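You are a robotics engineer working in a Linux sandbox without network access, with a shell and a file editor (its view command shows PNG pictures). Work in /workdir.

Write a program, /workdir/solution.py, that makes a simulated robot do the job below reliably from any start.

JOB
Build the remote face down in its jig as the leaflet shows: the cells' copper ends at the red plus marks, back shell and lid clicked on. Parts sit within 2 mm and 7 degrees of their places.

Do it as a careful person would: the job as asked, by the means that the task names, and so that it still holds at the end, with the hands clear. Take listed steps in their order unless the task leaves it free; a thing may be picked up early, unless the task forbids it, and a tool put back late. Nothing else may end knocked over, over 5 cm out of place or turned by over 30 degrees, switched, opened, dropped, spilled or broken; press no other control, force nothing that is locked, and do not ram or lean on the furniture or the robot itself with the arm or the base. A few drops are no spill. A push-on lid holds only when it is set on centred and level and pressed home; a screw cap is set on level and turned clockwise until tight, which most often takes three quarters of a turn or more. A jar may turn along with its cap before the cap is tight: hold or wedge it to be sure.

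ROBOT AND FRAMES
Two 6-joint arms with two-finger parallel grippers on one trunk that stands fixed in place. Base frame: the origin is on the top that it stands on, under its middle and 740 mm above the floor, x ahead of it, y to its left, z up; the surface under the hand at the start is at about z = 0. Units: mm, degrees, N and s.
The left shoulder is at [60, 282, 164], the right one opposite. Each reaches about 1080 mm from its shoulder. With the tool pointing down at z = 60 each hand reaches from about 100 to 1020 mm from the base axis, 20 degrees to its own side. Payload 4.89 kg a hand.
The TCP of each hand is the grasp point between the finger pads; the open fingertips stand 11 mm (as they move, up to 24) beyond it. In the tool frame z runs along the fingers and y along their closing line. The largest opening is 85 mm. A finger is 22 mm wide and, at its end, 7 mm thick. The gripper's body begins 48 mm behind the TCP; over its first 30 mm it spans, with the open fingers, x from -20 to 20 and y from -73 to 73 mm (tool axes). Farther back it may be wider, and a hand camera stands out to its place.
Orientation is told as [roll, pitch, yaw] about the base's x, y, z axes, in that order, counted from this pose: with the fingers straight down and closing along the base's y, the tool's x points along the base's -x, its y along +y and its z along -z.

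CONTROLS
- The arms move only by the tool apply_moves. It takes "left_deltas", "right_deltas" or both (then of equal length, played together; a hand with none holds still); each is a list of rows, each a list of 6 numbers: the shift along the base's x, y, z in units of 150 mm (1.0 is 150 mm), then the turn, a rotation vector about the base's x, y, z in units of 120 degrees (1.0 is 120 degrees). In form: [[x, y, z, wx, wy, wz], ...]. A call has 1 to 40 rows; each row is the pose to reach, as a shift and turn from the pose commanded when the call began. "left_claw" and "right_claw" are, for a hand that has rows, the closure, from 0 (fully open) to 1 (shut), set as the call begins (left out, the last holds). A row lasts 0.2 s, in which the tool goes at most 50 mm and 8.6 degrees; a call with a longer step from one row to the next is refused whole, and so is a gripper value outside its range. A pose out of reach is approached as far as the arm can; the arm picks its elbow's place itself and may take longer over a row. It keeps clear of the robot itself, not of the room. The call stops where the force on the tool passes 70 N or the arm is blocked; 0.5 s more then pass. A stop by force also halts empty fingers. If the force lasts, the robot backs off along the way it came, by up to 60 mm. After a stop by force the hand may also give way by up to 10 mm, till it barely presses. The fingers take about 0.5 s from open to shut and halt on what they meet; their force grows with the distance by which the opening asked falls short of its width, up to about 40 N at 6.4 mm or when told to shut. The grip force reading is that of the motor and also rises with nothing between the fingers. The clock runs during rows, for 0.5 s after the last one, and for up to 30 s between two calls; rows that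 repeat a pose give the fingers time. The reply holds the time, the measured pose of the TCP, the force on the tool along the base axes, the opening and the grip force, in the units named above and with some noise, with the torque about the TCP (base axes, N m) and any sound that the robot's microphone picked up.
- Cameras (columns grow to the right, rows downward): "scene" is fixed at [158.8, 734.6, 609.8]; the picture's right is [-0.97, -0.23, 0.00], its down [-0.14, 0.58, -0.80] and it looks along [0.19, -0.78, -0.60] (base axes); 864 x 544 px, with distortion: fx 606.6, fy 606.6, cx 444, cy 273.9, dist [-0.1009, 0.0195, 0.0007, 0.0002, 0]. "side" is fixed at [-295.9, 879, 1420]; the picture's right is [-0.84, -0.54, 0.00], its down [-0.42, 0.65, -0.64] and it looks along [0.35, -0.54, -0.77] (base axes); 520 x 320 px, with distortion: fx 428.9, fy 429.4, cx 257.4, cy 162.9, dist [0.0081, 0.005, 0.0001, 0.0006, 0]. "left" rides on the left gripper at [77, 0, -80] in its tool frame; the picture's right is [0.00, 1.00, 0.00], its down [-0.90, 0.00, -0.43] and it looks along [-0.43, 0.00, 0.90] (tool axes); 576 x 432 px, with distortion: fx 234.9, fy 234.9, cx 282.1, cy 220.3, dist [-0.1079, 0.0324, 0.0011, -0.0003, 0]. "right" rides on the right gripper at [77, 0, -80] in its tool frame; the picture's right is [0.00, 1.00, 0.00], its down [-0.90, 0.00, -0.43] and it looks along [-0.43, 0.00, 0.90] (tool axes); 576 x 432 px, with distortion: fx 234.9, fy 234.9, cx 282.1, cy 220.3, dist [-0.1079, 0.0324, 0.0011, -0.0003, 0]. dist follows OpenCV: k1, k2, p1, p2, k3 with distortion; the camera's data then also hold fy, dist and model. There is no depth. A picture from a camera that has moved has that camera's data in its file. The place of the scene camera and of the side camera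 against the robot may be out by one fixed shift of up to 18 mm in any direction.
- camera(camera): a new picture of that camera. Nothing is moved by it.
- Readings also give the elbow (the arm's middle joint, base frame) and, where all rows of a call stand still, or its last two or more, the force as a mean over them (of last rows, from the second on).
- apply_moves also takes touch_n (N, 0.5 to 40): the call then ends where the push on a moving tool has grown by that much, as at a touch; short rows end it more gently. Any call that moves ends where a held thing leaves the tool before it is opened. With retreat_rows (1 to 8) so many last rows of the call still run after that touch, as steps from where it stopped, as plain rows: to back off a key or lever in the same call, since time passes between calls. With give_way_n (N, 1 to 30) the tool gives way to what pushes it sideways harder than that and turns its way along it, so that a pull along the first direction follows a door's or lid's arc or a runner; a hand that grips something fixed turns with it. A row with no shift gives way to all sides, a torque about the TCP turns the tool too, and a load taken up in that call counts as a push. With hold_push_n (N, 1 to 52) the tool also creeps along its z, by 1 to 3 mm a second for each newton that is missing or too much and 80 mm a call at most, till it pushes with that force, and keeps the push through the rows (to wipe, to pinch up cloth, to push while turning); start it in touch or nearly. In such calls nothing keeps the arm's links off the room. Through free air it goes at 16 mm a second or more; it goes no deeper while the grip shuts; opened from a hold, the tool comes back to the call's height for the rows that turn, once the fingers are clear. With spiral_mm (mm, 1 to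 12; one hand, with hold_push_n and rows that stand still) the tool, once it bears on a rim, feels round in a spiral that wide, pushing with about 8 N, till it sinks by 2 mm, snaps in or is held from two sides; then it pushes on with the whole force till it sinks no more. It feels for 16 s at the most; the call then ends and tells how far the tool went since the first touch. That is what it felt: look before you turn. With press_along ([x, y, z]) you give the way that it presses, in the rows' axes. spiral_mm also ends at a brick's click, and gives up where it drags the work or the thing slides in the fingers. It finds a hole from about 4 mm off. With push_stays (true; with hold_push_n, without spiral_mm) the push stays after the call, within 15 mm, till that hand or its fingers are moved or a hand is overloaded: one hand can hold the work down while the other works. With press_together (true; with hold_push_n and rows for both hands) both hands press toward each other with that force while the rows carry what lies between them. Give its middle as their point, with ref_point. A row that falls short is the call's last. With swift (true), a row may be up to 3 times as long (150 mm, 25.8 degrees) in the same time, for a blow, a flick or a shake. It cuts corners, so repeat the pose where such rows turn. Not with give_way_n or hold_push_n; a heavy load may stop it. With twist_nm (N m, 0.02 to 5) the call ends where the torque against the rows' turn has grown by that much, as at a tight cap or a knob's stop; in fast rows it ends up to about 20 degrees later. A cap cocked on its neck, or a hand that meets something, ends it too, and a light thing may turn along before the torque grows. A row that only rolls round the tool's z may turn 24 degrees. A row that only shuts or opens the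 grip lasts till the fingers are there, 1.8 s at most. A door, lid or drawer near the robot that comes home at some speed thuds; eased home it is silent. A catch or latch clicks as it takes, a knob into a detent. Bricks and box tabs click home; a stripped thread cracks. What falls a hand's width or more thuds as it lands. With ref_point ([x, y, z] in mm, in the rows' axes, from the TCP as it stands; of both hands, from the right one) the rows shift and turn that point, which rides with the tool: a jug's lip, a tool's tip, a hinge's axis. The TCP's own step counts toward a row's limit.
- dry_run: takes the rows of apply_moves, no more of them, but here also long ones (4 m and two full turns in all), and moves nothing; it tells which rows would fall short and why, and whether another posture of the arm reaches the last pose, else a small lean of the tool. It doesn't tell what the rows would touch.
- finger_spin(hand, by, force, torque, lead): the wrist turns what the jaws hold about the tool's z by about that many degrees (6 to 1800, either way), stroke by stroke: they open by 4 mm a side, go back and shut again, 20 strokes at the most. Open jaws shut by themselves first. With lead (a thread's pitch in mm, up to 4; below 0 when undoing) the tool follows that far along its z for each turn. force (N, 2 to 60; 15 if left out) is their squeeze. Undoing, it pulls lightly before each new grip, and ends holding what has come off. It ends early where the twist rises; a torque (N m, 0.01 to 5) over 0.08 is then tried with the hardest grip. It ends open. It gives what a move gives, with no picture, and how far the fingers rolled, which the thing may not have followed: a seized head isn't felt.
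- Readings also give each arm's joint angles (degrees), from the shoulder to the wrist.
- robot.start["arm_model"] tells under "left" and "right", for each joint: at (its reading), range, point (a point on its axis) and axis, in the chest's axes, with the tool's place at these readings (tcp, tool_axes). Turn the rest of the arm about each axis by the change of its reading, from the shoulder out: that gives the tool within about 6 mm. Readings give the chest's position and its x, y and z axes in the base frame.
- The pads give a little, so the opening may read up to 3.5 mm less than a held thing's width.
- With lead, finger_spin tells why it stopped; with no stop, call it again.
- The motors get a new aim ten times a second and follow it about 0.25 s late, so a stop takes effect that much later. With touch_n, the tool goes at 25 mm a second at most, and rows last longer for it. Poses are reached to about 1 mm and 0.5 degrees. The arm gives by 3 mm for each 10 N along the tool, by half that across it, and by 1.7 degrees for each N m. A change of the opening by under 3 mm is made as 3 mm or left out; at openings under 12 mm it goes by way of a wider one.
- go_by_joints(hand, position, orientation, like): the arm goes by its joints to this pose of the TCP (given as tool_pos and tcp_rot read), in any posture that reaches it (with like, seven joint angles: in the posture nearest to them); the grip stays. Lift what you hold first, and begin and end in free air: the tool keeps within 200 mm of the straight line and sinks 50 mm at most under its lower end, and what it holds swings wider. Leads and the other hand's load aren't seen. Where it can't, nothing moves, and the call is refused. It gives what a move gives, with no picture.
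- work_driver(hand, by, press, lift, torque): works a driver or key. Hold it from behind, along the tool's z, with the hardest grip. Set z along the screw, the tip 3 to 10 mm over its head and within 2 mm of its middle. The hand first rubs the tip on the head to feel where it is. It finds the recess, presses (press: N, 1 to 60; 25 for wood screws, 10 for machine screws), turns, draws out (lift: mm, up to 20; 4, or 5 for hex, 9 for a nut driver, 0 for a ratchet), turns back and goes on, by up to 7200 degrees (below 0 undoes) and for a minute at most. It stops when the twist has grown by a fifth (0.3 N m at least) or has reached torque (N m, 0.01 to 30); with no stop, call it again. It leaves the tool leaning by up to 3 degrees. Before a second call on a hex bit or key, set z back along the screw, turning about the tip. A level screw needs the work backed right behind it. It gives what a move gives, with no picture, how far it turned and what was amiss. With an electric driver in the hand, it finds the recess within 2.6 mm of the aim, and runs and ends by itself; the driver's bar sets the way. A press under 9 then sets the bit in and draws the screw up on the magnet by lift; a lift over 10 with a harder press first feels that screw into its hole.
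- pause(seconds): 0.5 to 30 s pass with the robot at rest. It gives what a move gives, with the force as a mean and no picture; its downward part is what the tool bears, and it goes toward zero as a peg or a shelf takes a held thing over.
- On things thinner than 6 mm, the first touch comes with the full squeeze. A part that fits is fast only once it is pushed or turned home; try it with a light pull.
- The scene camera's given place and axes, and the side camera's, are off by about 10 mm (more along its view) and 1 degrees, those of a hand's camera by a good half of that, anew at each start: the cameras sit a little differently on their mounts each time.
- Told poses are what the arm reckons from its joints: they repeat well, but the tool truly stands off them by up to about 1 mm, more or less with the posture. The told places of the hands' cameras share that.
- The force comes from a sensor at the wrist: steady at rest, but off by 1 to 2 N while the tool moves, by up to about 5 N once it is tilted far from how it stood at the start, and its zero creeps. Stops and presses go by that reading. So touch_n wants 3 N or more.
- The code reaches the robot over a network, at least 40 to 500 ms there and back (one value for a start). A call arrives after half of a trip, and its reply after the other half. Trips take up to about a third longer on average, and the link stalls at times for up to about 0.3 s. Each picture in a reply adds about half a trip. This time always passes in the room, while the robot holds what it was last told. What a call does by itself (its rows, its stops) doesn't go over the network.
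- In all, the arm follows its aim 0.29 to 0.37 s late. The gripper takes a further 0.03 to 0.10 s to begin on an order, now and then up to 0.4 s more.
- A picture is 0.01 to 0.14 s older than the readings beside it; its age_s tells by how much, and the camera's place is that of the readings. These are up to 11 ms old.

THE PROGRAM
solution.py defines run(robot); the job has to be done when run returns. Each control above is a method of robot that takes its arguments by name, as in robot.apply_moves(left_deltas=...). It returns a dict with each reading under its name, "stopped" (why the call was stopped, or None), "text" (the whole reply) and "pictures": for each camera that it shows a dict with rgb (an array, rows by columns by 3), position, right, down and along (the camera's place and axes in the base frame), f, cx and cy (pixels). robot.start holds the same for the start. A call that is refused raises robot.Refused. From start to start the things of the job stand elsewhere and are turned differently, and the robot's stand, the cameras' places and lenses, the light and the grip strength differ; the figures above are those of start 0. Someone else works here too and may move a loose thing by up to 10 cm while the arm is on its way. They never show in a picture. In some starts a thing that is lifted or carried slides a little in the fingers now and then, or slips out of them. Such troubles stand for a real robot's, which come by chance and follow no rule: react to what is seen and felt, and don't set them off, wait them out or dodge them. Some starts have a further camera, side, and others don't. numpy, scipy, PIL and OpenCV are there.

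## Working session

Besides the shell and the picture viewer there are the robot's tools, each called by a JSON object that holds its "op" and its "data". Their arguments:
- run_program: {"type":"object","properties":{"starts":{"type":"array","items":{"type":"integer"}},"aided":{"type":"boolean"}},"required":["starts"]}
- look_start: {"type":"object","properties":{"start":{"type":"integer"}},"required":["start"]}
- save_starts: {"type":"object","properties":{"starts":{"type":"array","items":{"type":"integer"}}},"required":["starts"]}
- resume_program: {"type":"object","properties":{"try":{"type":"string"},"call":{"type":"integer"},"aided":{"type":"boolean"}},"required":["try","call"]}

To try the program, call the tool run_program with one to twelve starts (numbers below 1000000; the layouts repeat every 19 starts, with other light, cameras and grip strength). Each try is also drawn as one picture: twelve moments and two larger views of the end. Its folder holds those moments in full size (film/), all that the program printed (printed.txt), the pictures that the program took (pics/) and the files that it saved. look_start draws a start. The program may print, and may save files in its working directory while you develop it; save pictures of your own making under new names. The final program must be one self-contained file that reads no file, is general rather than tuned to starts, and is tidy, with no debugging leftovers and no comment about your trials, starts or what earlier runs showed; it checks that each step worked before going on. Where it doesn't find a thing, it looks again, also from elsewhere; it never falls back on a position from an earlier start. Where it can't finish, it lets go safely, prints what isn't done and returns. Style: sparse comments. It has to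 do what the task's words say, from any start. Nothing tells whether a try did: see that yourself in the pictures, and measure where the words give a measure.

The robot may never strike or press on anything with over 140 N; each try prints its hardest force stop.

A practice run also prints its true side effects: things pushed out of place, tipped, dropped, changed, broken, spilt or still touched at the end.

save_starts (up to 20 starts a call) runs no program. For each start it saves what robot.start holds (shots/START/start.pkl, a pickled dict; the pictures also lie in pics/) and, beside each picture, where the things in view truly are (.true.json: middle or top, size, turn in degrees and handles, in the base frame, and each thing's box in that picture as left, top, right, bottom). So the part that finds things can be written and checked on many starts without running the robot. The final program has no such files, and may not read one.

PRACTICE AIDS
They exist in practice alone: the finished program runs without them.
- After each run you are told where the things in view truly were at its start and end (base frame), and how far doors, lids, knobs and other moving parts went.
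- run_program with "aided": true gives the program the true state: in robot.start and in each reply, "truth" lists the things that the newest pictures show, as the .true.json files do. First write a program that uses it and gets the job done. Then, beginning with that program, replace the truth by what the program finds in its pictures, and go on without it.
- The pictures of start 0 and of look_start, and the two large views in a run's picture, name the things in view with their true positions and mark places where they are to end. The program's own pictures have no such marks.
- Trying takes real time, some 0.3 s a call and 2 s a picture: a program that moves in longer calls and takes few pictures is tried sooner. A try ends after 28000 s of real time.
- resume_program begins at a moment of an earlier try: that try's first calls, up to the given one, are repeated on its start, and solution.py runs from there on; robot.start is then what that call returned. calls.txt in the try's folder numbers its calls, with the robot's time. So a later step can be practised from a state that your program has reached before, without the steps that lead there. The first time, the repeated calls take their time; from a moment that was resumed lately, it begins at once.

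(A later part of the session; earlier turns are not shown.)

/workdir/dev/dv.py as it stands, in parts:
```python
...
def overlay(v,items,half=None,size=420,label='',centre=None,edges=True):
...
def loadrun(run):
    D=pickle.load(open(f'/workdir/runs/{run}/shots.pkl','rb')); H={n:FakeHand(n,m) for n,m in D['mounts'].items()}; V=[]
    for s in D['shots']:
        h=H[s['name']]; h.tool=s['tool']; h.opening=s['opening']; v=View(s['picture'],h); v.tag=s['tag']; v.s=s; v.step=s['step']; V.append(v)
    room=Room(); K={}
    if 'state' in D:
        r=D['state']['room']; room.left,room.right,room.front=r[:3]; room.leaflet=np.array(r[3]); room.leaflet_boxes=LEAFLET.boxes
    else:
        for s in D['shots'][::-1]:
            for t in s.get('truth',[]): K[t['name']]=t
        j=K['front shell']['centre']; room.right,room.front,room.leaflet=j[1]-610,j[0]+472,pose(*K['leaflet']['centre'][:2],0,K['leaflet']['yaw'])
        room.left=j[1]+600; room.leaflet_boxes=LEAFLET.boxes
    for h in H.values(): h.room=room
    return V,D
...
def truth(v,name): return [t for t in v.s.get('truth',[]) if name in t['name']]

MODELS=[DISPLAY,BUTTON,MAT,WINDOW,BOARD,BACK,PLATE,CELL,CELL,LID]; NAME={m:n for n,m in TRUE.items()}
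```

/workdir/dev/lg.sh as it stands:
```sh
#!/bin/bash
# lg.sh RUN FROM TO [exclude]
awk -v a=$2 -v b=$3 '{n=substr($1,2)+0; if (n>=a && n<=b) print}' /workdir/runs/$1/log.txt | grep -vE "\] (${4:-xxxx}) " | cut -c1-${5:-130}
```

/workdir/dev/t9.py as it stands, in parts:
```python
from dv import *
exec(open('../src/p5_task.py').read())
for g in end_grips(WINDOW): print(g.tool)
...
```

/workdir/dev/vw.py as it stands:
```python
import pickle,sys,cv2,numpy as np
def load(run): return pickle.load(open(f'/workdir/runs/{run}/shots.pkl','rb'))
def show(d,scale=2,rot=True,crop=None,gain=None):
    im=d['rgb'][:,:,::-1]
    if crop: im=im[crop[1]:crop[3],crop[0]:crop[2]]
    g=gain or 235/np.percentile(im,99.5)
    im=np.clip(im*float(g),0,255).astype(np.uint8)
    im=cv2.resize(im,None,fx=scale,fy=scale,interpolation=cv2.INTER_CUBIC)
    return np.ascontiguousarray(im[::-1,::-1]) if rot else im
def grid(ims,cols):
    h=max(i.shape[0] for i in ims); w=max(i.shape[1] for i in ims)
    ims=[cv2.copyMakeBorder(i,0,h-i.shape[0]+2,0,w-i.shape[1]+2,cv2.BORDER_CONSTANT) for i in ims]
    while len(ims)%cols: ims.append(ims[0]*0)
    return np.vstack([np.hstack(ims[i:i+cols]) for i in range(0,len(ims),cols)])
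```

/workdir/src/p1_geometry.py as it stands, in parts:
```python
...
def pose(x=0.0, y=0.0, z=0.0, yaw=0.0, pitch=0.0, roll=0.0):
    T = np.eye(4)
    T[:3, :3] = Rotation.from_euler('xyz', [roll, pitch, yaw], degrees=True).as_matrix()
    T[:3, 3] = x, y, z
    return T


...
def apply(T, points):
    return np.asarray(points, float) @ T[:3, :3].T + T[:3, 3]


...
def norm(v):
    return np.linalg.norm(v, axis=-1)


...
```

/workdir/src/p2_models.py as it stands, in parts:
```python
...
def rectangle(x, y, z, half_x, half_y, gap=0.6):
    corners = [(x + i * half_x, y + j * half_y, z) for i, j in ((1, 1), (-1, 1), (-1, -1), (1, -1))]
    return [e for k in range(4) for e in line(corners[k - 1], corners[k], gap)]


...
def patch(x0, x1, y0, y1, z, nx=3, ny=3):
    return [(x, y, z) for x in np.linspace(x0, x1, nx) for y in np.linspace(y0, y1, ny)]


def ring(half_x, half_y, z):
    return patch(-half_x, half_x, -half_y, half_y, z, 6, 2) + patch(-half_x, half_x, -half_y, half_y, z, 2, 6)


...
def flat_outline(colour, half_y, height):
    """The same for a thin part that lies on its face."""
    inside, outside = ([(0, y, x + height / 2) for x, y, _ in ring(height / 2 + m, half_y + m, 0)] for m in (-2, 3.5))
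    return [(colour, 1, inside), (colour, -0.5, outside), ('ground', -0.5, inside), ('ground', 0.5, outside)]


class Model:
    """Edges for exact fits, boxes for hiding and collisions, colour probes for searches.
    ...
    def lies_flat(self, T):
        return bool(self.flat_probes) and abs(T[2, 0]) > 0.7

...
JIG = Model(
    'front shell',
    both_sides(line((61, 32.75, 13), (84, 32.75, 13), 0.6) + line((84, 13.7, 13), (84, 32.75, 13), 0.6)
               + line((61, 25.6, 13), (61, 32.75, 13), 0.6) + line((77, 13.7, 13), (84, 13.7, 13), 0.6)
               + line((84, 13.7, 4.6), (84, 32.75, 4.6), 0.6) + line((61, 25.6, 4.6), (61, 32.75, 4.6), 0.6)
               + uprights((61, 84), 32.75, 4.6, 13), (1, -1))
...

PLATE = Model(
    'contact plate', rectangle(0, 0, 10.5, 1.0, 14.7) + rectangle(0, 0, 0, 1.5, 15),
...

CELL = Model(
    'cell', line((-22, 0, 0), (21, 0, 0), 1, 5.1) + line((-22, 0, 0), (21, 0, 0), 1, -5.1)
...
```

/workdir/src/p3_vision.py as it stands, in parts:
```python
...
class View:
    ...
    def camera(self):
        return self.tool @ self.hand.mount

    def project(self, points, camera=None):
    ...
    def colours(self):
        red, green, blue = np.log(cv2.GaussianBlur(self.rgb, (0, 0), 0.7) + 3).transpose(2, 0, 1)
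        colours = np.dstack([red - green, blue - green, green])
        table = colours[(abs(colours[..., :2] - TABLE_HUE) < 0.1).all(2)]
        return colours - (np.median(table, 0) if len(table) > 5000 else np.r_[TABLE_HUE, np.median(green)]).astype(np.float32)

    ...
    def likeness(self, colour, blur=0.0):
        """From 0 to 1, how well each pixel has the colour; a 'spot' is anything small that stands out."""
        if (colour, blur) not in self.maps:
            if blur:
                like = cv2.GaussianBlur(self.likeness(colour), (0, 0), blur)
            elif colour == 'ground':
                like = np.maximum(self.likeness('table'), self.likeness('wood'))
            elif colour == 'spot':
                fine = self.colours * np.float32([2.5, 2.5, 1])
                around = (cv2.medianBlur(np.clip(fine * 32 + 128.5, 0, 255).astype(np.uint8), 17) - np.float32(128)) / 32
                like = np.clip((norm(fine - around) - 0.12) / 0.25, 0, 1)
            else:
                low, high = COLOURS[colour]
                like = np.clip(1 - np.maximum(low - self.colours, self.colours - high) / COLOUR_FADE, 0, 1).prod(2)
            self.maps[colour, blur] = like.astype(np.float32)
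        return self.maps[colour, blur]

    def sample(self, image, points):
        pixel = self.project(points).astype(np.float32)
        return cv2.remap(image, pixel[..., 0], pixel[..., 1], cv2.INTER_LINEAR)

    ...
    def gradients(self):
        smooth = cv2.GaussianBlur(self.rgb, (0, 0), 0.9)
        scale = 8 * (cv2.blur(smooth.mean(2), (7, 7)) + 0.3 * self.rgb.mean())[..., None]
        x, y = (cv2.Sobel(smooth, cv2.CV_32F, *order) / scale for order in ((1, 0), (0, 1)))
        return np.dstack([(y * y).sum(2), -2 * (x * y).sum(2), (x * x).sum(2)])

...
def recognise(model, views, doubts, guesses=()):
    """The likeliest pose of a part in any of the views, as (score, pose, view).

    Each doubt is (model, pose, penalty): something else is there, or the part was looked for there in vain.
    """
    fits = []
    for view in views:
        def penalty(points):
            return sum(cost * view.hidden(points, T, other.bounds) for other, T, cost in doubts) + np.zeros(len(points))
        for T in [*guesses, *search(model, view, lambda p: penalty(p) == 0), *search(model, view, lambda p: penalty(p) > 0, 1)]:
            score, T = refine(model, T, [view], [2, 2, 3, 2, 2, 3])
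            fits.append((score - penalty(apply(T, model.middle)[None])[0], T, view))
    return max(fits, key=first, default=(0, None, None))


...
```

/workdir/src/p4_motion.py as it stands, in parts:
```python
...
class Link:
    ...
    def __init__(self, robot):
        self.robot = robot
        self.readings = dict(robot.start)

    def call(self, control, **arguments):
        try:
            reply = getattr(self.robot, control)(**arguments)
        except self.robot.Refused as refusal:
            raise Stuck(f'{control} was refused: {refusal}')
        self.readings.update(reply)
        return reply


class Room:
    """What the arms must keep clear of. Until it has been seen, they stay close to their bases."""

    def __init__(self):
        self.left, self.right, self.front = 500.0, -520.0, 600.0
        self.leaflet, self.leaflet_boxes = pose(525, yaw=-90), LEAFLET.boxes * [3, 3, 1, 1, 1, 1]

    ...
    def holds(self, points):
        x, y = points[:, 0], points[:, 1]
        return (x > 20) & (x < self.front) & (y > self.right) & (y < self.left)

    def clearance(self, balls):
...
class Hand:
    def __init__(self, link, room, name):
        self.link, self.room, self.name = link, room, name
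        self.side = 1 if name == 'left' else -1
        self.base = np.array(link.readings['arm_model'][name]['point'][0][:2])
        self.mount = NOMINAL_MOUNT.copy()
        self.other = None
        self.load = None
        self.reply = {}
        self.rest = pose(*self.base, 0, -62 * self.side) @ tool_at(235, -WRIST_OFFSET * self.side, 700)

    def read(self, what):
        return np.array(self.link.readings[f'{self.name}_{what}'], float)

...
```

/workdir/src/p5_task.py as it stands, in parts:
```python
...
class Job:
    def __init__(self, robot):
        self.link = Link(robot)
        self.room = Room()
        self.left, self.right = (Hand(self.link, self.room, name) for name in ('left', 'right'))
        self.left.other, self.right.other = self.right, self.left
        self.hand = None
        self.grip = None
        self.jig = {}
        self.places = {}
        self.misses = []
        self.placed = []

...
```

```bash
cd /workdir/dev; cat > t26.py <<'E'
from dv import *
ims=[]
for run in '015_start12 015_start14 015_start16 015_start2 015_start8 014_start18'.split():
    V,D=loadrun(run); S=[v for v in V if v.tag=='low' and v.step==0]
    c=np.array([t for v in V[:20] for t in v.s['truth'] if t['name']=='contact plate'][0]['centre'])
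    S=[v for v in S if v.sample(v.free,c[None,None])[0,0]>.5]; S.sort(key=lambda v:norm(v.camera[:3,3]-c))
    print(run,[round(norm(v.camera[:3,3]-c)) for v in S])
    for v in S[:2]:
        x,y=v.project(c).round().astype(int)
        col=cv2.GaussianBlur(v.colours,(0,0),1.0)
        k=cv2.getStructuringElement(cv2.MORPH_ELLIPSE,(15,15))
        th=cv2.morphologyEx(col[...,1],cv2.MORPH_TOPHAT,k)
        g=np.sqrt(v.gradients[...,0]+v.gradients[...,2])
        def crop(a):
            if a.ndim==2: a=np.dstack([np.clip(a,0,1)*255]*3)
            a=cv2.copyMakeBorder(np.clip(a,0,255).astype(np.uint8),50,50,50,50,0)
            return cv2.resize(a[y:y+100,x:x+100],(150,150))
        ims+=[crop(v.rgb[...,::-1]*1.3),crop((th-.03)/.07),crop(v.likeness('spot')),crop((g-.04)/.08),crop(v.likeness('ground'))]
cv2.imwrite('../tmp/a.png',grid(ims,10))
E
python t26.py
```

```text
015_start12 [279, 302, 379]
015_start14 [272, 329, 380, 388]
015_start16 [225, 266, 345, 390]
015_start2 [240, 242, 271, 422, 458]
015_start8 [255, 278, 531]
014_start18 [233, 256, 257, 377, 508]
```

View /workdir/tmp/a.png

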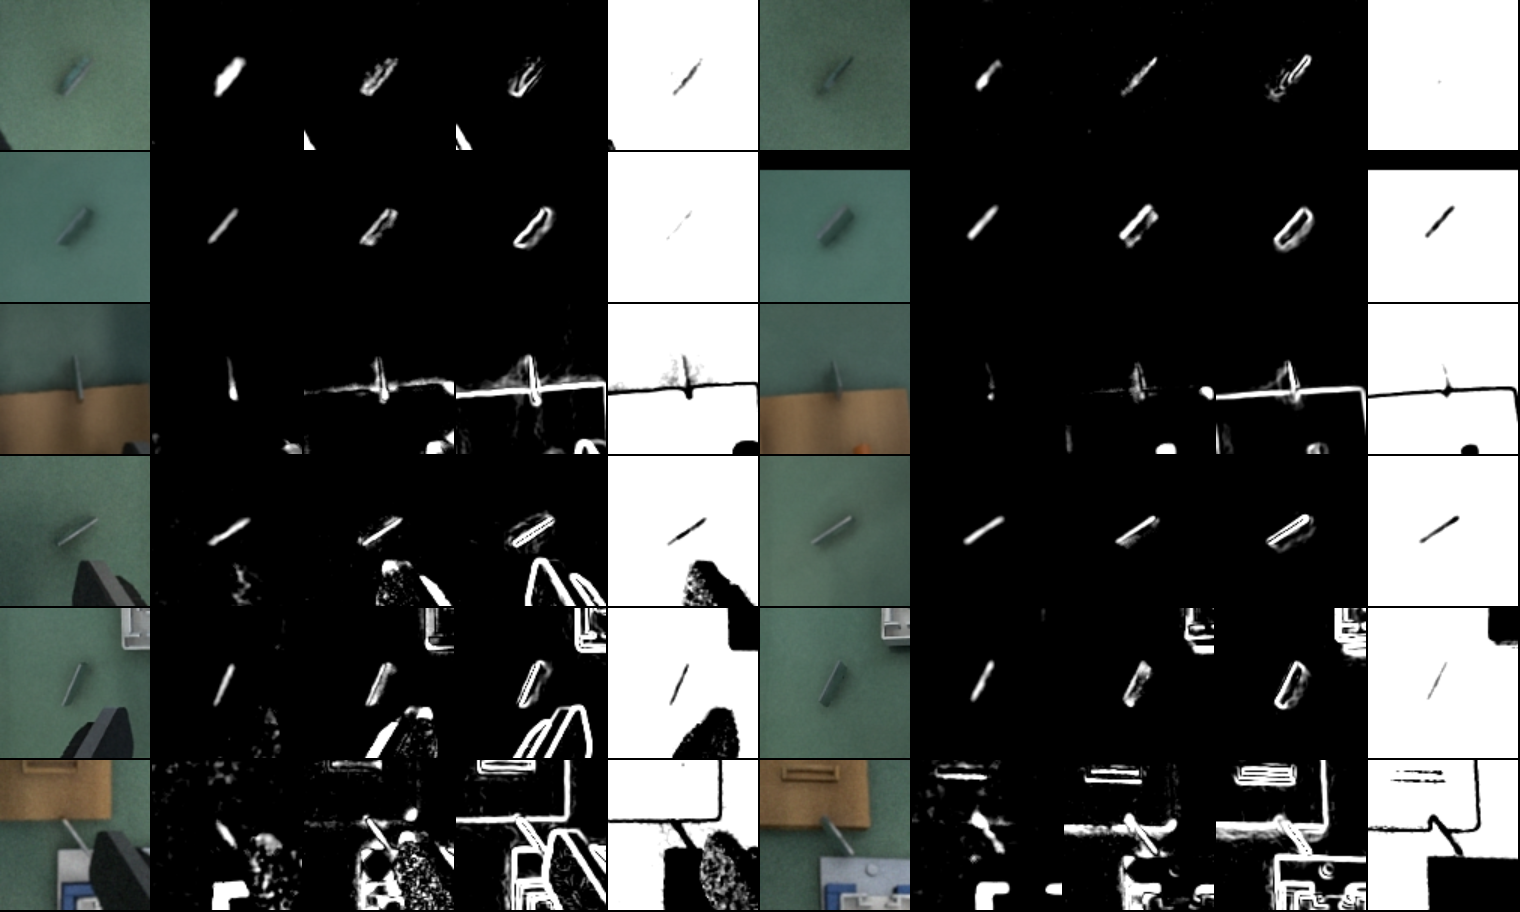

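```bash
cd /workdir; python - <<'E'
import re
p='src/p2_models.py'; s=open(p).read()
a=s.index("PLATE = Model("); b=s.index("CELL = Model(")
s=s[:a]+'''PLATE_TOP = patch(0, 0, -13, 13, 10.5, 1, 10)
PAST_PLATE = patch(0, 0, -19, 19, 10.5, 1, 2) + patch(0, 0, -23, 23, 10.5, 1, 2)
PLATE = Model(
    'contact plate', rectangle(0, 0, 10.5, 1.0, 14.7) + rectangle(0, 0, 0, 1.5, 15),
    [[-1.5, 1.5, -15, 15, 0, 10.5]],
    [('sheen', 0.7, PLATE_TOP), ('spot', 0.4, PLATE_TOP), ('brown', -0.8, PLATE_TOP), ('red', -1, PLATE_TOP),
     ('ground', 0.6, patch(-6, -6, -12, 12, 10.5, 1, 5) + PAST_PLATE, patch(6, 6, -12, 12, 10.5, 1, 5) + PAST_PLATE),
     ('sheen', -0.5, PAST_PLATE), ('spot', -0.4, PAST_PLATE), ('spot', -0.6, ring(7, 20, 10.5), ring(7, 20, 0))],
    [pose(), pose(z=8), pose(z=1.5, pitch=90)], symmetric=True, flat_probes=flat_outline('neutral', 15, 10.5))

'''+s[b:]
s=s.replace("return [(colour, 1, inside), (colour, -0.5, outside), ('ground', -0.5, inside), ('ground', 0.5, outside)]","return [(colour, 1, inside), (colour, -1, outside), ('ground', -0.5, inside), ('ground', 0.5, outside)]")
open(p,'w').write(s)
p='src/p3_vision.py'; s=open(p).read()
s=s.replace('''        """From 0 to 1, how well each pixel has the colour; a 'spot' is anything small that stands out."""
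''','''        """From 0 to 1, how well each pixel has the colour.

        A 'spot' is anything small that stands out; 'sheen' is a streak that is bluer than both its sides.
        """
''')
s=s.replace('''            elif colour == 'spot':
''','''            elif colour == 'sheen':
                disc = cv2.getStructuringElement(cv2.MORPH_ELLIPSE, (15, 15))
                rise = cv2.morphologyEx(cv2.GaussianBlur(self.colours[..., 1], (0, 0), 1.0), cv2.MORPH_TOPHAT, disc)
                like = np.clip((rise - np.median(rise) - 0.012) / 0.06, 0, 1)
            elif colour == 'spot':
''')
open(p,'w').write(s)
p='src/p4_motion.py'; s=open(p).read()
s=s.replace('''        return (x > 20) & (x < self.front) & (y > self.right) & (y < self.left)
''','''        off_bases = np.minimum(*(norm(points[:, :2] - base) for base in self.bases)) > 85
        return off_bases & (x > 20) & (x < self.front - 10) & (y > self.right + 10) & (y < self.left - 10)
''')
s=s.replace('''    def __init__(self):
        self.left, self.right, self.front = 500.0''','''    def __init__(self, bases):
        self.bases = bases
        self.left, self.right, self.front = 500.0''')
s=s.replace("        self.base = np.array(link.readings['arm_model'][name]['point'][0][:2])\n","        self.base = link.base(name)\n")
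s=s.replace('''    def call(self, control, **arguments):
''','''    def base(self, name):
        return np.array(self.readings['arm_model'][name]['point'][0][:2])

    def call(self, control, **arguments):
''')
open(p,'w').write(s)
p='src/p5_task.py'; s=open(p).read()
s=s.replace("self.room = Room()","self.room = Room([self.link.base(name) for name in ('left', 'right')])")
open(p,'w').write(s)
p='dev/dv.py'; s=open(p).read()
s=s.replace("room=Room();","room=Room([np.array([60,420.]),np.array([60,-420.])]);")
open(p,'w').write(s)
E
grep -n "Room(" dev/*.py; python - <<'E'
import pickle
s=pickle.load(open('/workdir/shots/0/start.pkl','rb')); print(s['arm_model']['left']['point'][0])
E
cd dev; (python t24.py PLATE 015_start12 015_start14 015_start16 015_start2 > ../tmp/o1 2>&1 & O=b python t24.py PLATE 015_start8 015_start9 014_start18 013_start9 > ../tmp/o2 2>&1; wait); cut -c1-200 ../tmp/o1 ../tmp/o2
```

```text
dev/dv.py:33:    room=Room([np.array([60,420.]),np.array([60,-420.])]); K={}
dev/t21.py:7:            R=Room(); R.widen(v); out.append(f'{v.tag[0]}({R.left-r.left:.0f},{R.right-r.right:.0f},{R.front-r.front:.0f})')
[60.0, 420.0, 0.0]
015_start12 [168.0, -270.0, 5.0] [1.37, 1.37, 1.36, 1.14] [(0.94, [57.0, -710.0, -3.0]), (0.94, [298.0, 8.0, 11.0])]
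015_start14 [481.0, -339.0, 5.0] [1.44, 1.43, 1.31, 1.3] [(1.05, [603.0, -659.0, 1.0]), (0.94, [258.0, 248.0, 17.0])]
015_start16 [275.0, -442.0, 11.0] [1.36, 1.35, 1.08, 0.84] [(0.8, [250.0, 36.0, 1.0]), (0.73, [247.0, 30.0, -6.0])]
015_start2 [414.0, -24.0, 5.0] [1.71, 1.7, 1.69, 1.69] [(1.12, [261.0, -657.0, 5.0]), (0.98, [38.0, -659.0, 1.0])]
015_start8 [445.0, -118.0, 5.0] [1.63, 1.62, 1.59, 1.56] [(1.24, [526.0, -321.0, -0.0]), (0.98, [262.0, -237.0, 16.0])]
015_start9 [263.0, 117.0, 5.0] [1.74, 1.74, 1.73, 1.73] [(0.83, [251.0, -127.0, -2.0]), (0.79, [269.0, -387.0, 1.0])]
014_start18 [254.0, -110.0, 12.0] [1.6, 1.54, 1.49] [(1.15, [262.0, 158.0, 2.0]), (0.91, [190.0, 79.0, -1.0])]
013_start9 [263.0, 117.0, 5.0] [1.74, 1.73, 1.73, 1.68] [(0.56, [390.0, -413.0, 13.0]), (0.56, [385.0, -417.0, 10.0])]
```

```bash
cd /workdir; dev/lg.sh 015_start9 150 330 "seen|joint|jig|part" 150 | grep -v "true " | head -90
```

```text
[155] grip [-0.61 -0.2  -0.03  0.   -0.1   0.09] 22.10 17.7 [-0.8 -0.9  4.7]
[157] held [ 0.82  0.38  0.41 -0.12 -2.27  1.29] 0.75 22.10
[159] held [ 0.69  0.    0.33  0.01 -1.87  0.29] 0.68 22.10
[164] offered [-0.56 -0.41 -0.77 -0.65  0.64 -1.11] 0.53
[167] grip [-0.51 -0.11 -0.63  0.16 -0.19 -0.01] 4.40 28.3 [ 0.1 -0.8  0.3]
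[172] held [ 0.59  0.09  0.09  0.14 -0.47 -0.26] 0.33 4.40
[175] held [ 0.02  0.06 -0.1  -0.05 -0.54 -0.97] 0.40 4.40
[177] down True 0.00 [ 0.41 -0.02  5.89 -0.34  0.23 -0.21] [0.3 0.2 1.7]
[179] down True 0.00 [ 1.08  0.23  5.69 -0.05 -0.28 -0.21] [ 0.  -0.1  1.8]
[181] down True 0.00 [-0.7   0.1   5.69  0.06  0.22  0.3 ] [ 0.  -0.2  1.3]
[183] down True 0.00 [-0.12  0.88  5.69 -0.15 -0.28 -0.21] [0.1 0.2 1.6]
[185] down True 0.00 [ 0.   -0.61  5.59 -0.14  0.22  0.19] [ 0.3 -0.3  1.5]
[185] TROUBLE it does not go in
[190] held [-1.03 -0.24 -0.08  0.19  0.64 -0.65] 0.49 4.40
[192] down False 0.00 [0.14 0.72 0.27 0.09 0.28 0.23] [-0.5  0.7  4.6]
[197] press 8 True -0.00 [-0.1  0.   1.1]
[200] pressed [ 0.48  0.18  0.06  0.   -0.11 -1.  ] 0.76
[200] == circuit board (wall 1480s, robot 393s)
[209] grip [ 0.35 -0.08  0.46 -0.2   0.1   0.09] 11.90 18.9 [-0.3  0.2  0.5]
[211] held [ 0.02 -0.08 -0.1   0.12  0.24 -0.01] 0.75 11.90
[213] held [-0.2   0.17  0.24 -0.02 -0.05 -0.13] 0.71 11.90
[215] down False 0.00 [ 0.42 -0.01 -0.43 -0.32 -0.09 -0.24] [-0.1  0.3  0.8]
[220] press 8 True 0.33 [-0.1 -0.3  1.6]
[223] pressed [ 0.23 -0.38  0.03  0.17  0.32 -0.35] 0.79
[223] == back shell (wall 1606s, robot 436s)
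[232] grip [ 0.22 -0.42  0.24 -0.3  -0.1  -0.02] 50.30 24.3 [-0.4  0.2  0.8]
[234] held [-0.24 -0.45  0.45  0.28  0.89 -0.06] 0.86 50.30
[236] held [-0.   -0.08  0.09 -0.44  0.3  -0.03] 0.84 50.30
[238] down False 0.00 [ 0.12 -0.36  1.32  0.23  0.51 -0.  ] [-0.1 -0.1  5.5]
[243] press 8 True 2.03 [-0.5  0.4  6.3]
[244] STOP stopped in row 2 (left hand): the held thing left the tool; the commanded pose is now the measured one
[244] TROUBLE stopped in row 2 (left hand): the held thing left the tool; the commanded pose is now the measured one
[256] grip [ 0.16 -0.53  0.07 -0.2   0.3  -0.23] 50.30 24.3 [ 0.  -0.2  1. ]
[258] held [-0.25 -0.79  0.42 -0.42  0.87 -0.09] 0.85 50.30
[260] held [-0.1  -0.04  0.16 -0.46  0.35 -0.11] 0.84 50.30
[262] down False 0.00 [ 1.41  0.04  2.79 -0.06 -0.81 -0.12] [ 0.4 -0.6  7.5]
[267] press 8 True -2.37 [-0.3 -0.2  2.6]
[270] pressed [-0.46  0.32  0.99  0.07  0.55 -0.28] 0.83
[270] TROUBLE it does not sit in its place
[282] grip [-0.1  -0.36 -0.4  -0.2   0.1   0.1 ] 50.30 24.7 [-0.2  0.2  0.3]
[284] held [-0.33 -0.44  0.54  0.06  0.81  0.04] 0.80 50.30
[286] held [-0.16 -0.01  0.28 -0.2   0.47 -0.  ] 0.75 50.30
[288] down False 0.00 [-0.15  0.18  1.17  0.02  0.39 -0.19] [-0.4 -0.4  5.3]
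[293] press 8 True 1.63 [-0.4  0.2  2.1]
[295] KEY heard snap
[295] press 25 True 0.63 [-0.1 -0.2  1.1]
[298] pressed [ 0.55  0.26  0.21  0.22  0.21 -0.1 ] 0.83
[298] == contact plate (wall 2145s, robot 581s)
[307] grip [-0.66 -0.33  0.44 -0.    0.1   0.05] 2.70 25.9 [-0.3  0.2  0.4]
[309] held [ 0.56 -0.47  0.01 -0.03 -0.71 -0.31] 0.42 2.70
[311] held [ 0.07 -0.04  0.01  0.09 -0.24  1.24] 0.61 2.70
[313] down False 0.13 [ 0.13 -0.04  0.28 -0.07  0.16  0.14] [0.  0.2 1.5]
[318] press 8 True -0.43 [-0.4 -0.2  1.5]
[321] pressed [-0.08  0.43  0.1   0.04 -0.    0.28] 0.47
[321] == cell (wall 2259s, robot 625s)
[330] grip [ 0.25 -0.42 -0.25 -0.1   0.   -0.06] 9.90 20.7 [0.  0.1 0.6]
```

```bash
cd /workdir; sed -n '238,247p;262,270p' runs/015_start9/calls.txt | cut -c1-330; echo; dev/lg.sh 015_start8 150 330 "seen|joint|jig|part|held" 150 | grep -v "true " | sed -n '4,60p'
```

```text
238 468.5 s apply_moves
239 470.5 s apply_moves
240 472.3 s apply_moves
241 474.5 s apply_moves
242 475.8 s apply_moves
243 478.2 s apply_moves
244 479.4 s apply_moves
245 481.0 s apply_moves
246 482.4 s apply_moves
247 482.7 s camera
262 517.2 s apply_moves
263 518.9 s apply_moves
264 520.7 s apply_moves
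265 522.9 s apply_moves
266 524.3 s apply_moves
267 527.0 s apply_moves
268 528.6 s apply_moves
269 529.9 s apply_moves
270 530.3 s camera

[170] pressed [-0.04 -0.04  0.33  0.01 -0.05 -0.01] 0.82
[170] == back shell (wall 1315s, robot 350s)
[179] grip [ 0.5   0.43  0.3  -0.36  0.07  0.08] 50.40 35.3 [ 0.6 -0.1  1.1]
[185] down False 0.00 [-0.46  0.04  1.32  0.17  0.3  -0.32] [-0.1 -0.4  5.1]
[188] KEY heard snap
[188] TROUBLE the right arm fell short
[193] TROUBLE the right arm fell short
[205] grip [ 0.53 -0.09  0.26 -0.1   0.1  -0.27] 50.40 36.4 [ 0.6 -0.1  0.8]
[211] down False 0.00 [-0.2   0.23  0.15 -0.23  0.38 -0.23] [ 0.3 -0.4  2.6]
[216] press 8 True 0.20 [ 0.4 -0.4  1.4]
[218] press 25 True 0.10 [ 0.1 -0.5  2.6]
[220] press 40 True -0.10 [-0.7 -0.1  2.9]
[222] TROUBLE the right arm fell short
[224] STOP stopped in row 2 (right hand): the held thing left the tool; the commanded pose is now the measured one
[234] grip [-0.15  0.19 -0.25  0.2  -0.3   0.01] 50.40 35.8 [ 0.7 -0.2  0.5]
[240] down False 0.00 [ 0.12  0.06 -0.13 -0.2  -0.17 -0.05] [ 0.3 -0.1  0.4]
[245] press 8 True 0.10 [ 0.6 -0.2  1.3]
[247] press 25 True 0.10 [0.5 0.1 2.3]
[249] press 40 True -0.00 [ 0.  -0.4  3.5]
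[251] TROUBLE the right arm fell short
[253] STOP stopped in row 2 (right hand): the held thing left the tool; the commanded pose is now the measured one
[263] grip [-0.11  0.43 -0.48 -0.1  -0.    0.02] 50.40 36.1 [-0.2 -0.7  0.8]
[269] down False 0.00 [-0.03  0.04 -0.23  0.28  0.18  0.04] [0.5 0.  1.2]
[274] press 8 True -0.20 [ 0.4 -0.1  1.5]
[276] press 25 True -0.20 [-0.4 -0.1  2.1]
[278] press 40 True 0.10 [-0.8 -0.8  3.2]
[280] TROUBLE the right arm fell short
[282] STOP stopped in row 2 (right hand): the held thing left the tool; the commanded pose is now the measured one
[292] grip [-0.78  0.05 -0.35 -0.2   0.1   0.12] 50.40 35.8 [ 0.5 -0.2  0.1]
[298] down False 0.00 [-0.38  0.26  0.12  0.25  0.09 -0.09] [-0.1 -0.5  3.2]
[303] press 8 True -0.00 [ 0.  -0.3  0.9]
[305] press 25 True -0.20 [-0.3 -0.7  1.9]
[307] press 40 True 0.10 [-0.7 -0.6  3.5]
[309] TROUBLE the right arm fell short
[311] STOP stopped in row 2 (right hand): the held thing left the tool; the commanded pose is now the measured one
[321] grip [-0.53  0.08  0.08 -0.    0.   -0.01] 50.40 36.3 [0.7 0.  0.5]
[327] down False 0.00 [ 0.24 -0.31 -0.19 -0.17 -0.02 -0.1 ] [ 0.2 -0.2 -0.8]
```

```bash
cd /workdir; for r in 011_start0 011_start13 011_start7 014_start18 015_start2 015_start12 015_start14 015_start16; do echo "-- $r"; awk '/== back shell/{f=1} /== contact/{f=0} f' runs/$r/log.txt | grep -E "\] (down|press|TROUBLE|KEY|jig|STOP)" | cut -c1-120 | head -24; done
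```

```text
-- 011_start0
[178] jig [ 0.17 -0.27 -0.   -0.01  0.    0.22] 0.77
[182] down True [ 0.71  0.23  1.38 -0.01  0.17 -0.16] [0.4 0.5 1.7]
[189] press True 0.26 [-0.1  0.4  3.8]
[192] pressed [ 0.49 -0.03  0.51  0.28  0.88 -0.05] 0.65
-- 011_start13
[178] jig [ 0.03  0.16  0.12 -0.01 -0.06 -0.01] 0.62
[182] down True [-0.25 -0.23  1.57 -0.08  0.54 -0.14] [0.4 0.  1.4]
[189] press True 0.01 [-0.6  0.1  3.6]
[192] pressed [-0.61  0.26 -0.2   0.74  1.38 -0.11] 0.66
-- 011_start7
[178] jig [ 0.02 -0.09  0.05 -0.01 -0.02  0.17] 0.74
[182] down True [-0.15 -0.36  8.06 -0.21  0.41  0.07] [-2.5  0.1  1.9]
[189] press True 0.10 [-1.4  1.2  4.4]
[192] pressed [ 0.33  0.86  0.3   1.05  0.18 -0.02] 0.55
-- 014_start18
[183] jig [ 0.08  0.13  0.05 -0.01 -0.04  0.02] 0.63
[185] down True 0.00 [-0.3   0.43  4.74  0.28 -0.99 -0.38] [0.1 0.  0.3]
[187] down False 0.00 [ 0.26 -0.34  1.56 -0.02  0.61  0.12] [0.2 0.5 4.2]
[192] press 8 True 2.01 [-0.2  0.4  1.2]
[194] press 20 True 1.91 [-0.5 -0.1  2.1]
[196] press 30 True 1.71 [-0.4 -0.4  2.9]
[198] KEY heard snap
[198] press 40 True 0.61 [-0.5 -0.2  3.5]
[201] pressed [ 0.53  0.68  0.38  1.03  0.71 -0.08] 0.55
-- 015_start2
[195] jig [ 0.2  -0.17  0.01 -0.02 -0.03  0.16] 0.76
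[197] down True 0.00 [ 0.77  0.57  3.61 -0.06 -1.13  0.11] [ 0.2 -0.3  2.4]
[202] press 8 True 4.52 [0.  0.  2.6]
[205] pressed [ 0.65  0.96  0.64 -0.41  0.95  0.54] 0.46
[205] TROUBLE it does not sit in its place
[221] jig [ 0.31 -0.42 -0.02 -0.01 -0.06  0.12] 0.75
[223] down False 0.00 [-0.43  0.58  1.47  0.1   0.25 -0.15] [ 0.5 -0.1  5.5]
[228] press 8 True 1.42 [-0.2 -0.4  1.9]
[230] KEY heard snap
[230] press 25 True 0.02 [-0.1  0.1  3. ]
[233] pressed [-0.   -0.14  0.22 -0.15  0.98 -0.24] 0.62
-- 015_start12
[217] jig [-0.1   0.    0.16 -0.    0.06 -0.02] 0.76
[219] down True 0.00 [ 1.42  0.74  3.29 -0.04 -0.88 -0.04] [-0.1  0.1  1.2]
[224] press 8 True 1.59 [0.2 0.5 2.6]
[226] KEY heard snap
[226] press 25 True 0.39 [0.2 0.3 3.2]
[229] pressed [-0.25  0.59  0.37  0.02 -0.16 -0.02] 0.84
-- 015_start14
[182] jig [ 0.23 -0.34 -0.08 -0.01  0.02 -0.06] 0.76
[184] down False 0.00 [ 0.26 -0.01  0.6  -0.15  0.52 -0.11] [0.9 0.1 2.7]
[189] press 8 True 1.46 [0.4 0.6 1.2]
[191] KEY heard snap
[191] press 25 True 0.46 [ 0.6 -0.2  0.1]
[194] pressed [ 0.52 -0.73 -0.08 -0.1   0.35 -0.03] 0.86
-- 015_start16
[186] jig [-0.18 -0.32  0.03 -0.02 -0.02  0.05] 0.71
[188] down True 0.00 [-0.16  0.15  3.46  0.14 -0.92 -0.2 ] [0.2 0.2 2.1]
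[193] press 8 True 4.65 [-0.2 -0.3  2.3]
[196] pressed [-0.27 -0.11  0.25  0.41  1.23 -0.21] 0.37
[196] TROUBLE it does not sit in its place
[212] jig [ 0.15  0.02  0.05 -0.01  0.01  0.06] 0.82
[214] down True 0.00 [-0.31  0.56  3.37 -0.01 -0.61  0.13] [-0.1 -0.3  1.8]
[219] press 8 True 1.45 [-0.1  0.3  1.7]
[221] KEY heard snap
[221] press 25 True 0.25 [-0.6 -0.1  2.8]
[224] pressed [-0.4   0.4   0.11  0.24  0.38 -0.09] 0.54
```

```bash
cd /workdir; grep -hE "\] (down|==|TROUBLE)" runs/014_start18/log.txt runs/015_start{2,9,12,14,16,8}/log.txt | awk '/==/{n=$3" "$4} / down /{k[n]++; if($3=="True") {t[n]++; l[n]=l[n]" "$0"\n"}} END{for(i in k) printf "%s %d %d\n%s", i,k[i],t[i],l[i]}' | cut -c1-110; grep -h TROUBLE runs/015_start{2,12,14,16}/log.txt | cut -d' ' -f3- | sort | uniq -c
```

```text
back shell 18 5
 [185] down True 0.00 [-0.3   0.43  4.74  0.28 -0.99 -0.38] [0.1 0.  0.3]
 [197] down True 0.00 [ 0.77  0.57  3.61 -0.06 -1.13  0.11] [ 0.2 -0.3  2.4]
 [219] down True 0.00 [ 1.42  0.74  3.29 -0.04 -0.88 -0.04] [-0.1  0.1  1.2]
 [188] down True 0.00 [-0.16  0.15  3.46  0.14 -0.92 -0.2 ] [0.2 0.2 2.1]
 [214] down True 0.00 [-0.31  0.56  3.37 -0.01 -0.61  0.13] [-0.1 -0.3  1.8]
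battery lid 2 0
cell (wall 6 0
red window 15 8
 [145] down True 0.00 [-0.58  0.17  4.75 -0.06 -0.42 -0.29] [-0.2 -0.5  2.2]
 [147] down True 0.00 [ 0.81 -0.26  4.96  0.03  0.3   0.16] [-0.2 -0.2  2.1]
 [149] down True 0.00 [-0.48  0.65  4.02  0.24 -0.5  -0.03] [ 0.5 -1.6  0.2]
 [177] down True 0.00 [ 0.41 -0.02  5.89 -0.34  0.23 -0.21] [0.3 0.2 1.7]
 [179] down True 0.00 [ 1.08  0.23  5.69 -0.05 -0.28 -0.21] [ 0.  -0.1  1.8]
 [181] down True 0.00 [-0.7   0.1   5.69  0.06  0.22  0.3 ] [ 0.  -0.2  1.3]
 [183] down True 0.00 [-0.12  0.88  5.69 -0.15 -0.28 -0.21] [0.1 0.2 1.6]
 [185] down True 0.00 [ 0.   -0.61  5.59 -0.14  0.22  0.19] [ 0.3 -0.3  1.5]
contact plate 3 0
circuit board 7 0
power button 7 0
display (wall 7 0
key mat 7 0
      2 it does not sit in its place
      2 it does not stay in one place
     19 no hand reaches it
      2 the fingers did not get it
      1 the right arm fell short
      8 the right arm has no free way
```

```bash
cd /workdir; for r in 011_start0 011_start13 014_start18 015_start9; do echo "-- $r"; awk '/== contact/{f=1} f' runs/$r/log.txt | grep -E "\] (down|press|TROUBLE|KEY|STOP|==|TEXT)" | cut -c1-120 | tail -16; done; echo; grep -h KEY runs/01[145]*/log.txt | cut -d' ' -f2- | sort | uniq -c; dev/lg.sh 011_start10 80 140 | tail -22
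```

```text
-- 011_start0
[209] down False [ 0.07  0.7  -0.02  0.18 -0.24 -0.15] [0.5 0.2 0.2]
[216] press True -0.51 [-0.4  0.5  1.8]
[219] pressed [ 0.14 -0.31  0.18  0.33  0.1   0.34] 0.54
[219] == cell (wall 1136s, 2363)
[237] down False [-0.15  0.09 -0.05 -0.3  -0.18  0.42] [ 0.1 -1.   1.6]
[244] press True -0.44 [ 0.2 -0.3  1.6]
[247] pressed [-0.54  0.23 -0.87  0.02  0.56 -0.88] 0.51
[247] == cell (wall 1345s, 2572)
[264] down True [-0.65  0.06  6.88  0.12 -0.09  0.16] [-0.3 -0.4  1. ]
[271] press True -1.00 [-0.6 -0.1  2.5]
[274] pressed [ 0.37  0.68 -0.13  0.01 -0.78 -1.52] 0.53
[274] == battery lid (wall 1485s, 2712)
[292] down True [ 0.2  -0.27  1.23 -0.27  0.1  -0.05] [-0.5  0.3  1.7]
[299] press True 0.38 [0.  0.4 4. ]
[302] pressed [ 1.08 -0.47  1.58  0.29  0.78 -0.2 ] 0.85
[303] == end (wall 1707s, 2935)
-- 011_start13
[209] down False [ 0.3   0.48 -0.84 -0.22 -0.1   0.04] [ 0.5 -0.3  1.8]
[216] press True -0.54 [0.6 0.2 1.7]
[219] pressed [-0.17  0.2   0.02 -0.23 -0.14 -0.08] 0.66
[219] == cell (wall 1055s, 2282)
[236] down False [-0.36  0.42  0.24 -0.17 -0.    0.25] [-0.3  1.   2.2]
[243] press True -1.14 [0.  0.2 1.9]
[246] pressed [-0.12 -0.2  -0.97 -0.01  0.97  0.24] 0.55
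[246] == cell (wall 1210s, 2438)
[264] down False [ 0.09  0.04  2.32  0.07 -0.27  0.27] [0.  0.3 0.1]
[271] press True -1.05 [-0.3  0.2  1.8]
[274] pressed [-0.59  0.5  -0.05  0.02  0.18 -0.22] 0.64
[274] == battery lid (wall 1374s, 2601)
[291] down False [-0.29  0.12  1.32  0.06  0.13 -0.07] [-0.7  1.5  4.1]
[298] press True 0.42 [-0.4  1.2  3. ]
[301] pressed [-0.14  0.75  2.62  0.05  0.83  0.14] 0.76
[302] == end (wall 1584s, 2811)
-- 014_start18
[240] down False 0.00 [ 0.07 -0.05 -0.44 -0.25  0.37  0.16] [0.2 0.4 2.5]
[245] press 8 True -0.20 [-0.4 -0.5  1.2]
[248] pressed [ 0.54 -0.16 -0.09 -0.01  0.16  0.83] 0.60
[248] == cell (wall 1710s, robot 457s)
[270] down False 1.62 [0.28 0.36 1.94 0.06 0.06 0.15] [-0.1  0.7  0.2]
[275] press 8 True -0.40 [0.4 0.1 1.3]
[278] pressed [-0.09 -0.49 -0.29 -0.    0.25 -0.18] 0.68
[278] == battery lid (wall 1889s, robot 512s)
[293] down False 0.00 [-0.18  0.57  0.96  0.12  0.27 -0.02] [-0.4 -0.4  5.3]
[298] press 8 True 1.75 [0.  0.4 1.7]
[300] press 20 True 1.45 [0.3 0.6 3.3]
[302] KEY heard snap
[302] press 30 True 0.65 [ 0.1 -0.6  3. ]
[304] press 40 True 0.55 [-0.7  0.1  4. ]
[307] pressed [0.08 0.55 0.23 0.   0.01 0.13] 0.76
[308] == end (wall 2139s, robot 574s)
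-- 015_start9
[321] pressed [-0.08  0.43  0.1   0.04 -0.    0.28] 0.47
[321] == cell (wall 2259s, robot 625s)
[336] down False 0.00 [ 0.42  0.18 -0.33 -0.14  0.19 -0.05] [0.2 0.2 0.3]
[341] press 8 True -0.58 [-0.5  0.   1.6]
[344] pressed [ 0.1   0.27 -0.15 -0.    0.26  0.12] 0.61
[344] == cell (wall 2396s, robot 667s)
[362] down False 2.02 [-0.65 -0.44  2.25  0.14 -0.13  0.11] [ 0.  -0.2  0.5]
[367] press 8 True -0.60 [-0.2  0.   1.8]
[370] pressed [ 0.02 -0.   -0.15  0.01  0.21 -0.65] 0.63
[370] == battery lid (wall 2554s, robot 716s)
[386] down False 0.00 [-0.08  0.5   1.   -0.05  0.26  0.19] [ 0.3 -0.4  4.9]
[391] press 8 True 1.56 [-0.5  0.   2. ]
[393] KEY heard snap
[393] press 25 True 0.16 [-0.9  0.4  3.1]
[396] pressed [-0.04  0.44  1.05  0.95 -0.7   0.82] 0.67
[397] == end (wall 2740s, robot 775s)

      9 KEY heard snap
[81] press True 0.47 [0.5 0.4 1. ]
[84] pressed [-0.99  0.3  -0.14  0.17 -1.24  0.  ] 0.94
[84] == key mat (wall 370s, 1597)
[89] part <282.8 244.0 19.8 r0.1 p-0.3 y-90.1> 0.72
[92] grip [-0.24 -0.34 -0.33 -0.    0.2   0.42] 38.10 23.4 [0.2 0.1 0.6]
[95] held [-0.48  0.4  -0.58 -0.06 -0.21 -0.54] 0.75 38.10
[97] held [-0.22 -0.03 -0.24  0.01  0.72 -0.  ] 0.85 38.10
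[97] jig [-0.34 -0.    0.21 -0.01 -0.07 -0.11] 0.71
[98] settle [-0.3  -0.09 -0.06]
[99] settle [-0.4  -0.29 -0.16]
[100] settle [1.2  0.51 0.94]
```

```bash
cd /workdir; python - <<'E'
p='src/p3_vision.py'; s=open(p).read()
s=s.replace("""            fits.append((score - penalty(apply(T, model.middle)[None])[0], T, view))
""","""            score -= penalty(apply(T, model.middle)[None])[0] + 0.25 * (model is PLATE and model.lies_flat(T))
            fits.append((score, T, view))
""")
open(p,'w').write(s)
E
cd dev; cat > t27.py <<'E'
"""close-view scores of one step: true vs false"""
from dv import *
import warnings; warnings.simplefilter('ignore')
k=int(sys.argv[1]); M=MODELS[k]; ims=[]
for run in sys.argv[2:]:
    V,D=loadrun(run); out=[]
    for v in V:
        if v.step!=k or v.tag not in('aside','hover') or k not in v.s['places']: continue
        P=v.s['places']; doubts=[(JIG,D['jig']['left'],.2)]+[(MODELS[j],T,.8) for j,T in P.items() if j!=k]
        s,T,_=recognise(M,[v],doubts,[P[k]]); tr=truth(v,NAME[M])
        good=T is not None and any(norm(v.project(apply(T,M.middle))-v.project(np.array(t['centre'])))<15 for t in tr)
        out.append(f"{v.tag[0]}{s:.2f}{'' if good else 'X' if tr else 'x'}")
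        if T is not None and (good and s<1.3 or not good and s>.9): ims.append(overlay(v,[(M,T)],60,250,f'{run[9:]} {out[-1]}',edges=False))
    print(run,*out)
if ims: cv2.imwrite(f'../tmp/{os.environ.get("O","a")}.png',grid(ims[:24],6))
E
python t27.py 6 015_start12 015_start14 015_start16 015_start2 015_start9 014_start18; cd ..; for n in display "power button" "key mat" "red window" "circuit board" "back shell" cell "battery lid"; do echo -n "$n: "; cat runs/014_start18/log.txt runs/015*/log.txt | awk -v n="$n" '/==/{f=index($0,"== " n)} f && / seen /{print $3}' | sort -n | head -6 | tr '\n' ' '; echo; done
```

```text
015_start12 a0.41X
015_start14
015_start16 a0.57x h0.56x h0.66x h0.62x h0.64x h0.84x h0.85x a0.78x h0.89x h0.56x a0.86x h0.80x h1.11x h0.48x h0.47x h1.07x h0.75x a0.77x h0.67x h0.71x h0.73x h0.92x h1.34x h1.29x a1.22x h0.99x h0.90x a1.05x h0.98x h0.96x
015_start2 a1.66 h1.84
015_start9 a1.70 h1.73
014_start18 a1.34 h1.45
display: 1.57 1.60 1.61 1.68 1.68 1.69 
power button: 1.60 1.70 1.71 1.72 1.75 1.75 
key mat: 1.68 1.71 1.72 1.73 1.74 1.76 
red window: 1.00 1.09 1.12 1.28 1.28 1.37 
circuit board: 1.68 1.71 1.71 1.73 1.74 1.76 
back shell: 1.13 1.16 1.29 1.31 1.31 1.32 
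cell: 1.34 1.50 1.57 1.58 1.59 1.60 
battery lid: 1.81 1.86 1.86 1.87 
```

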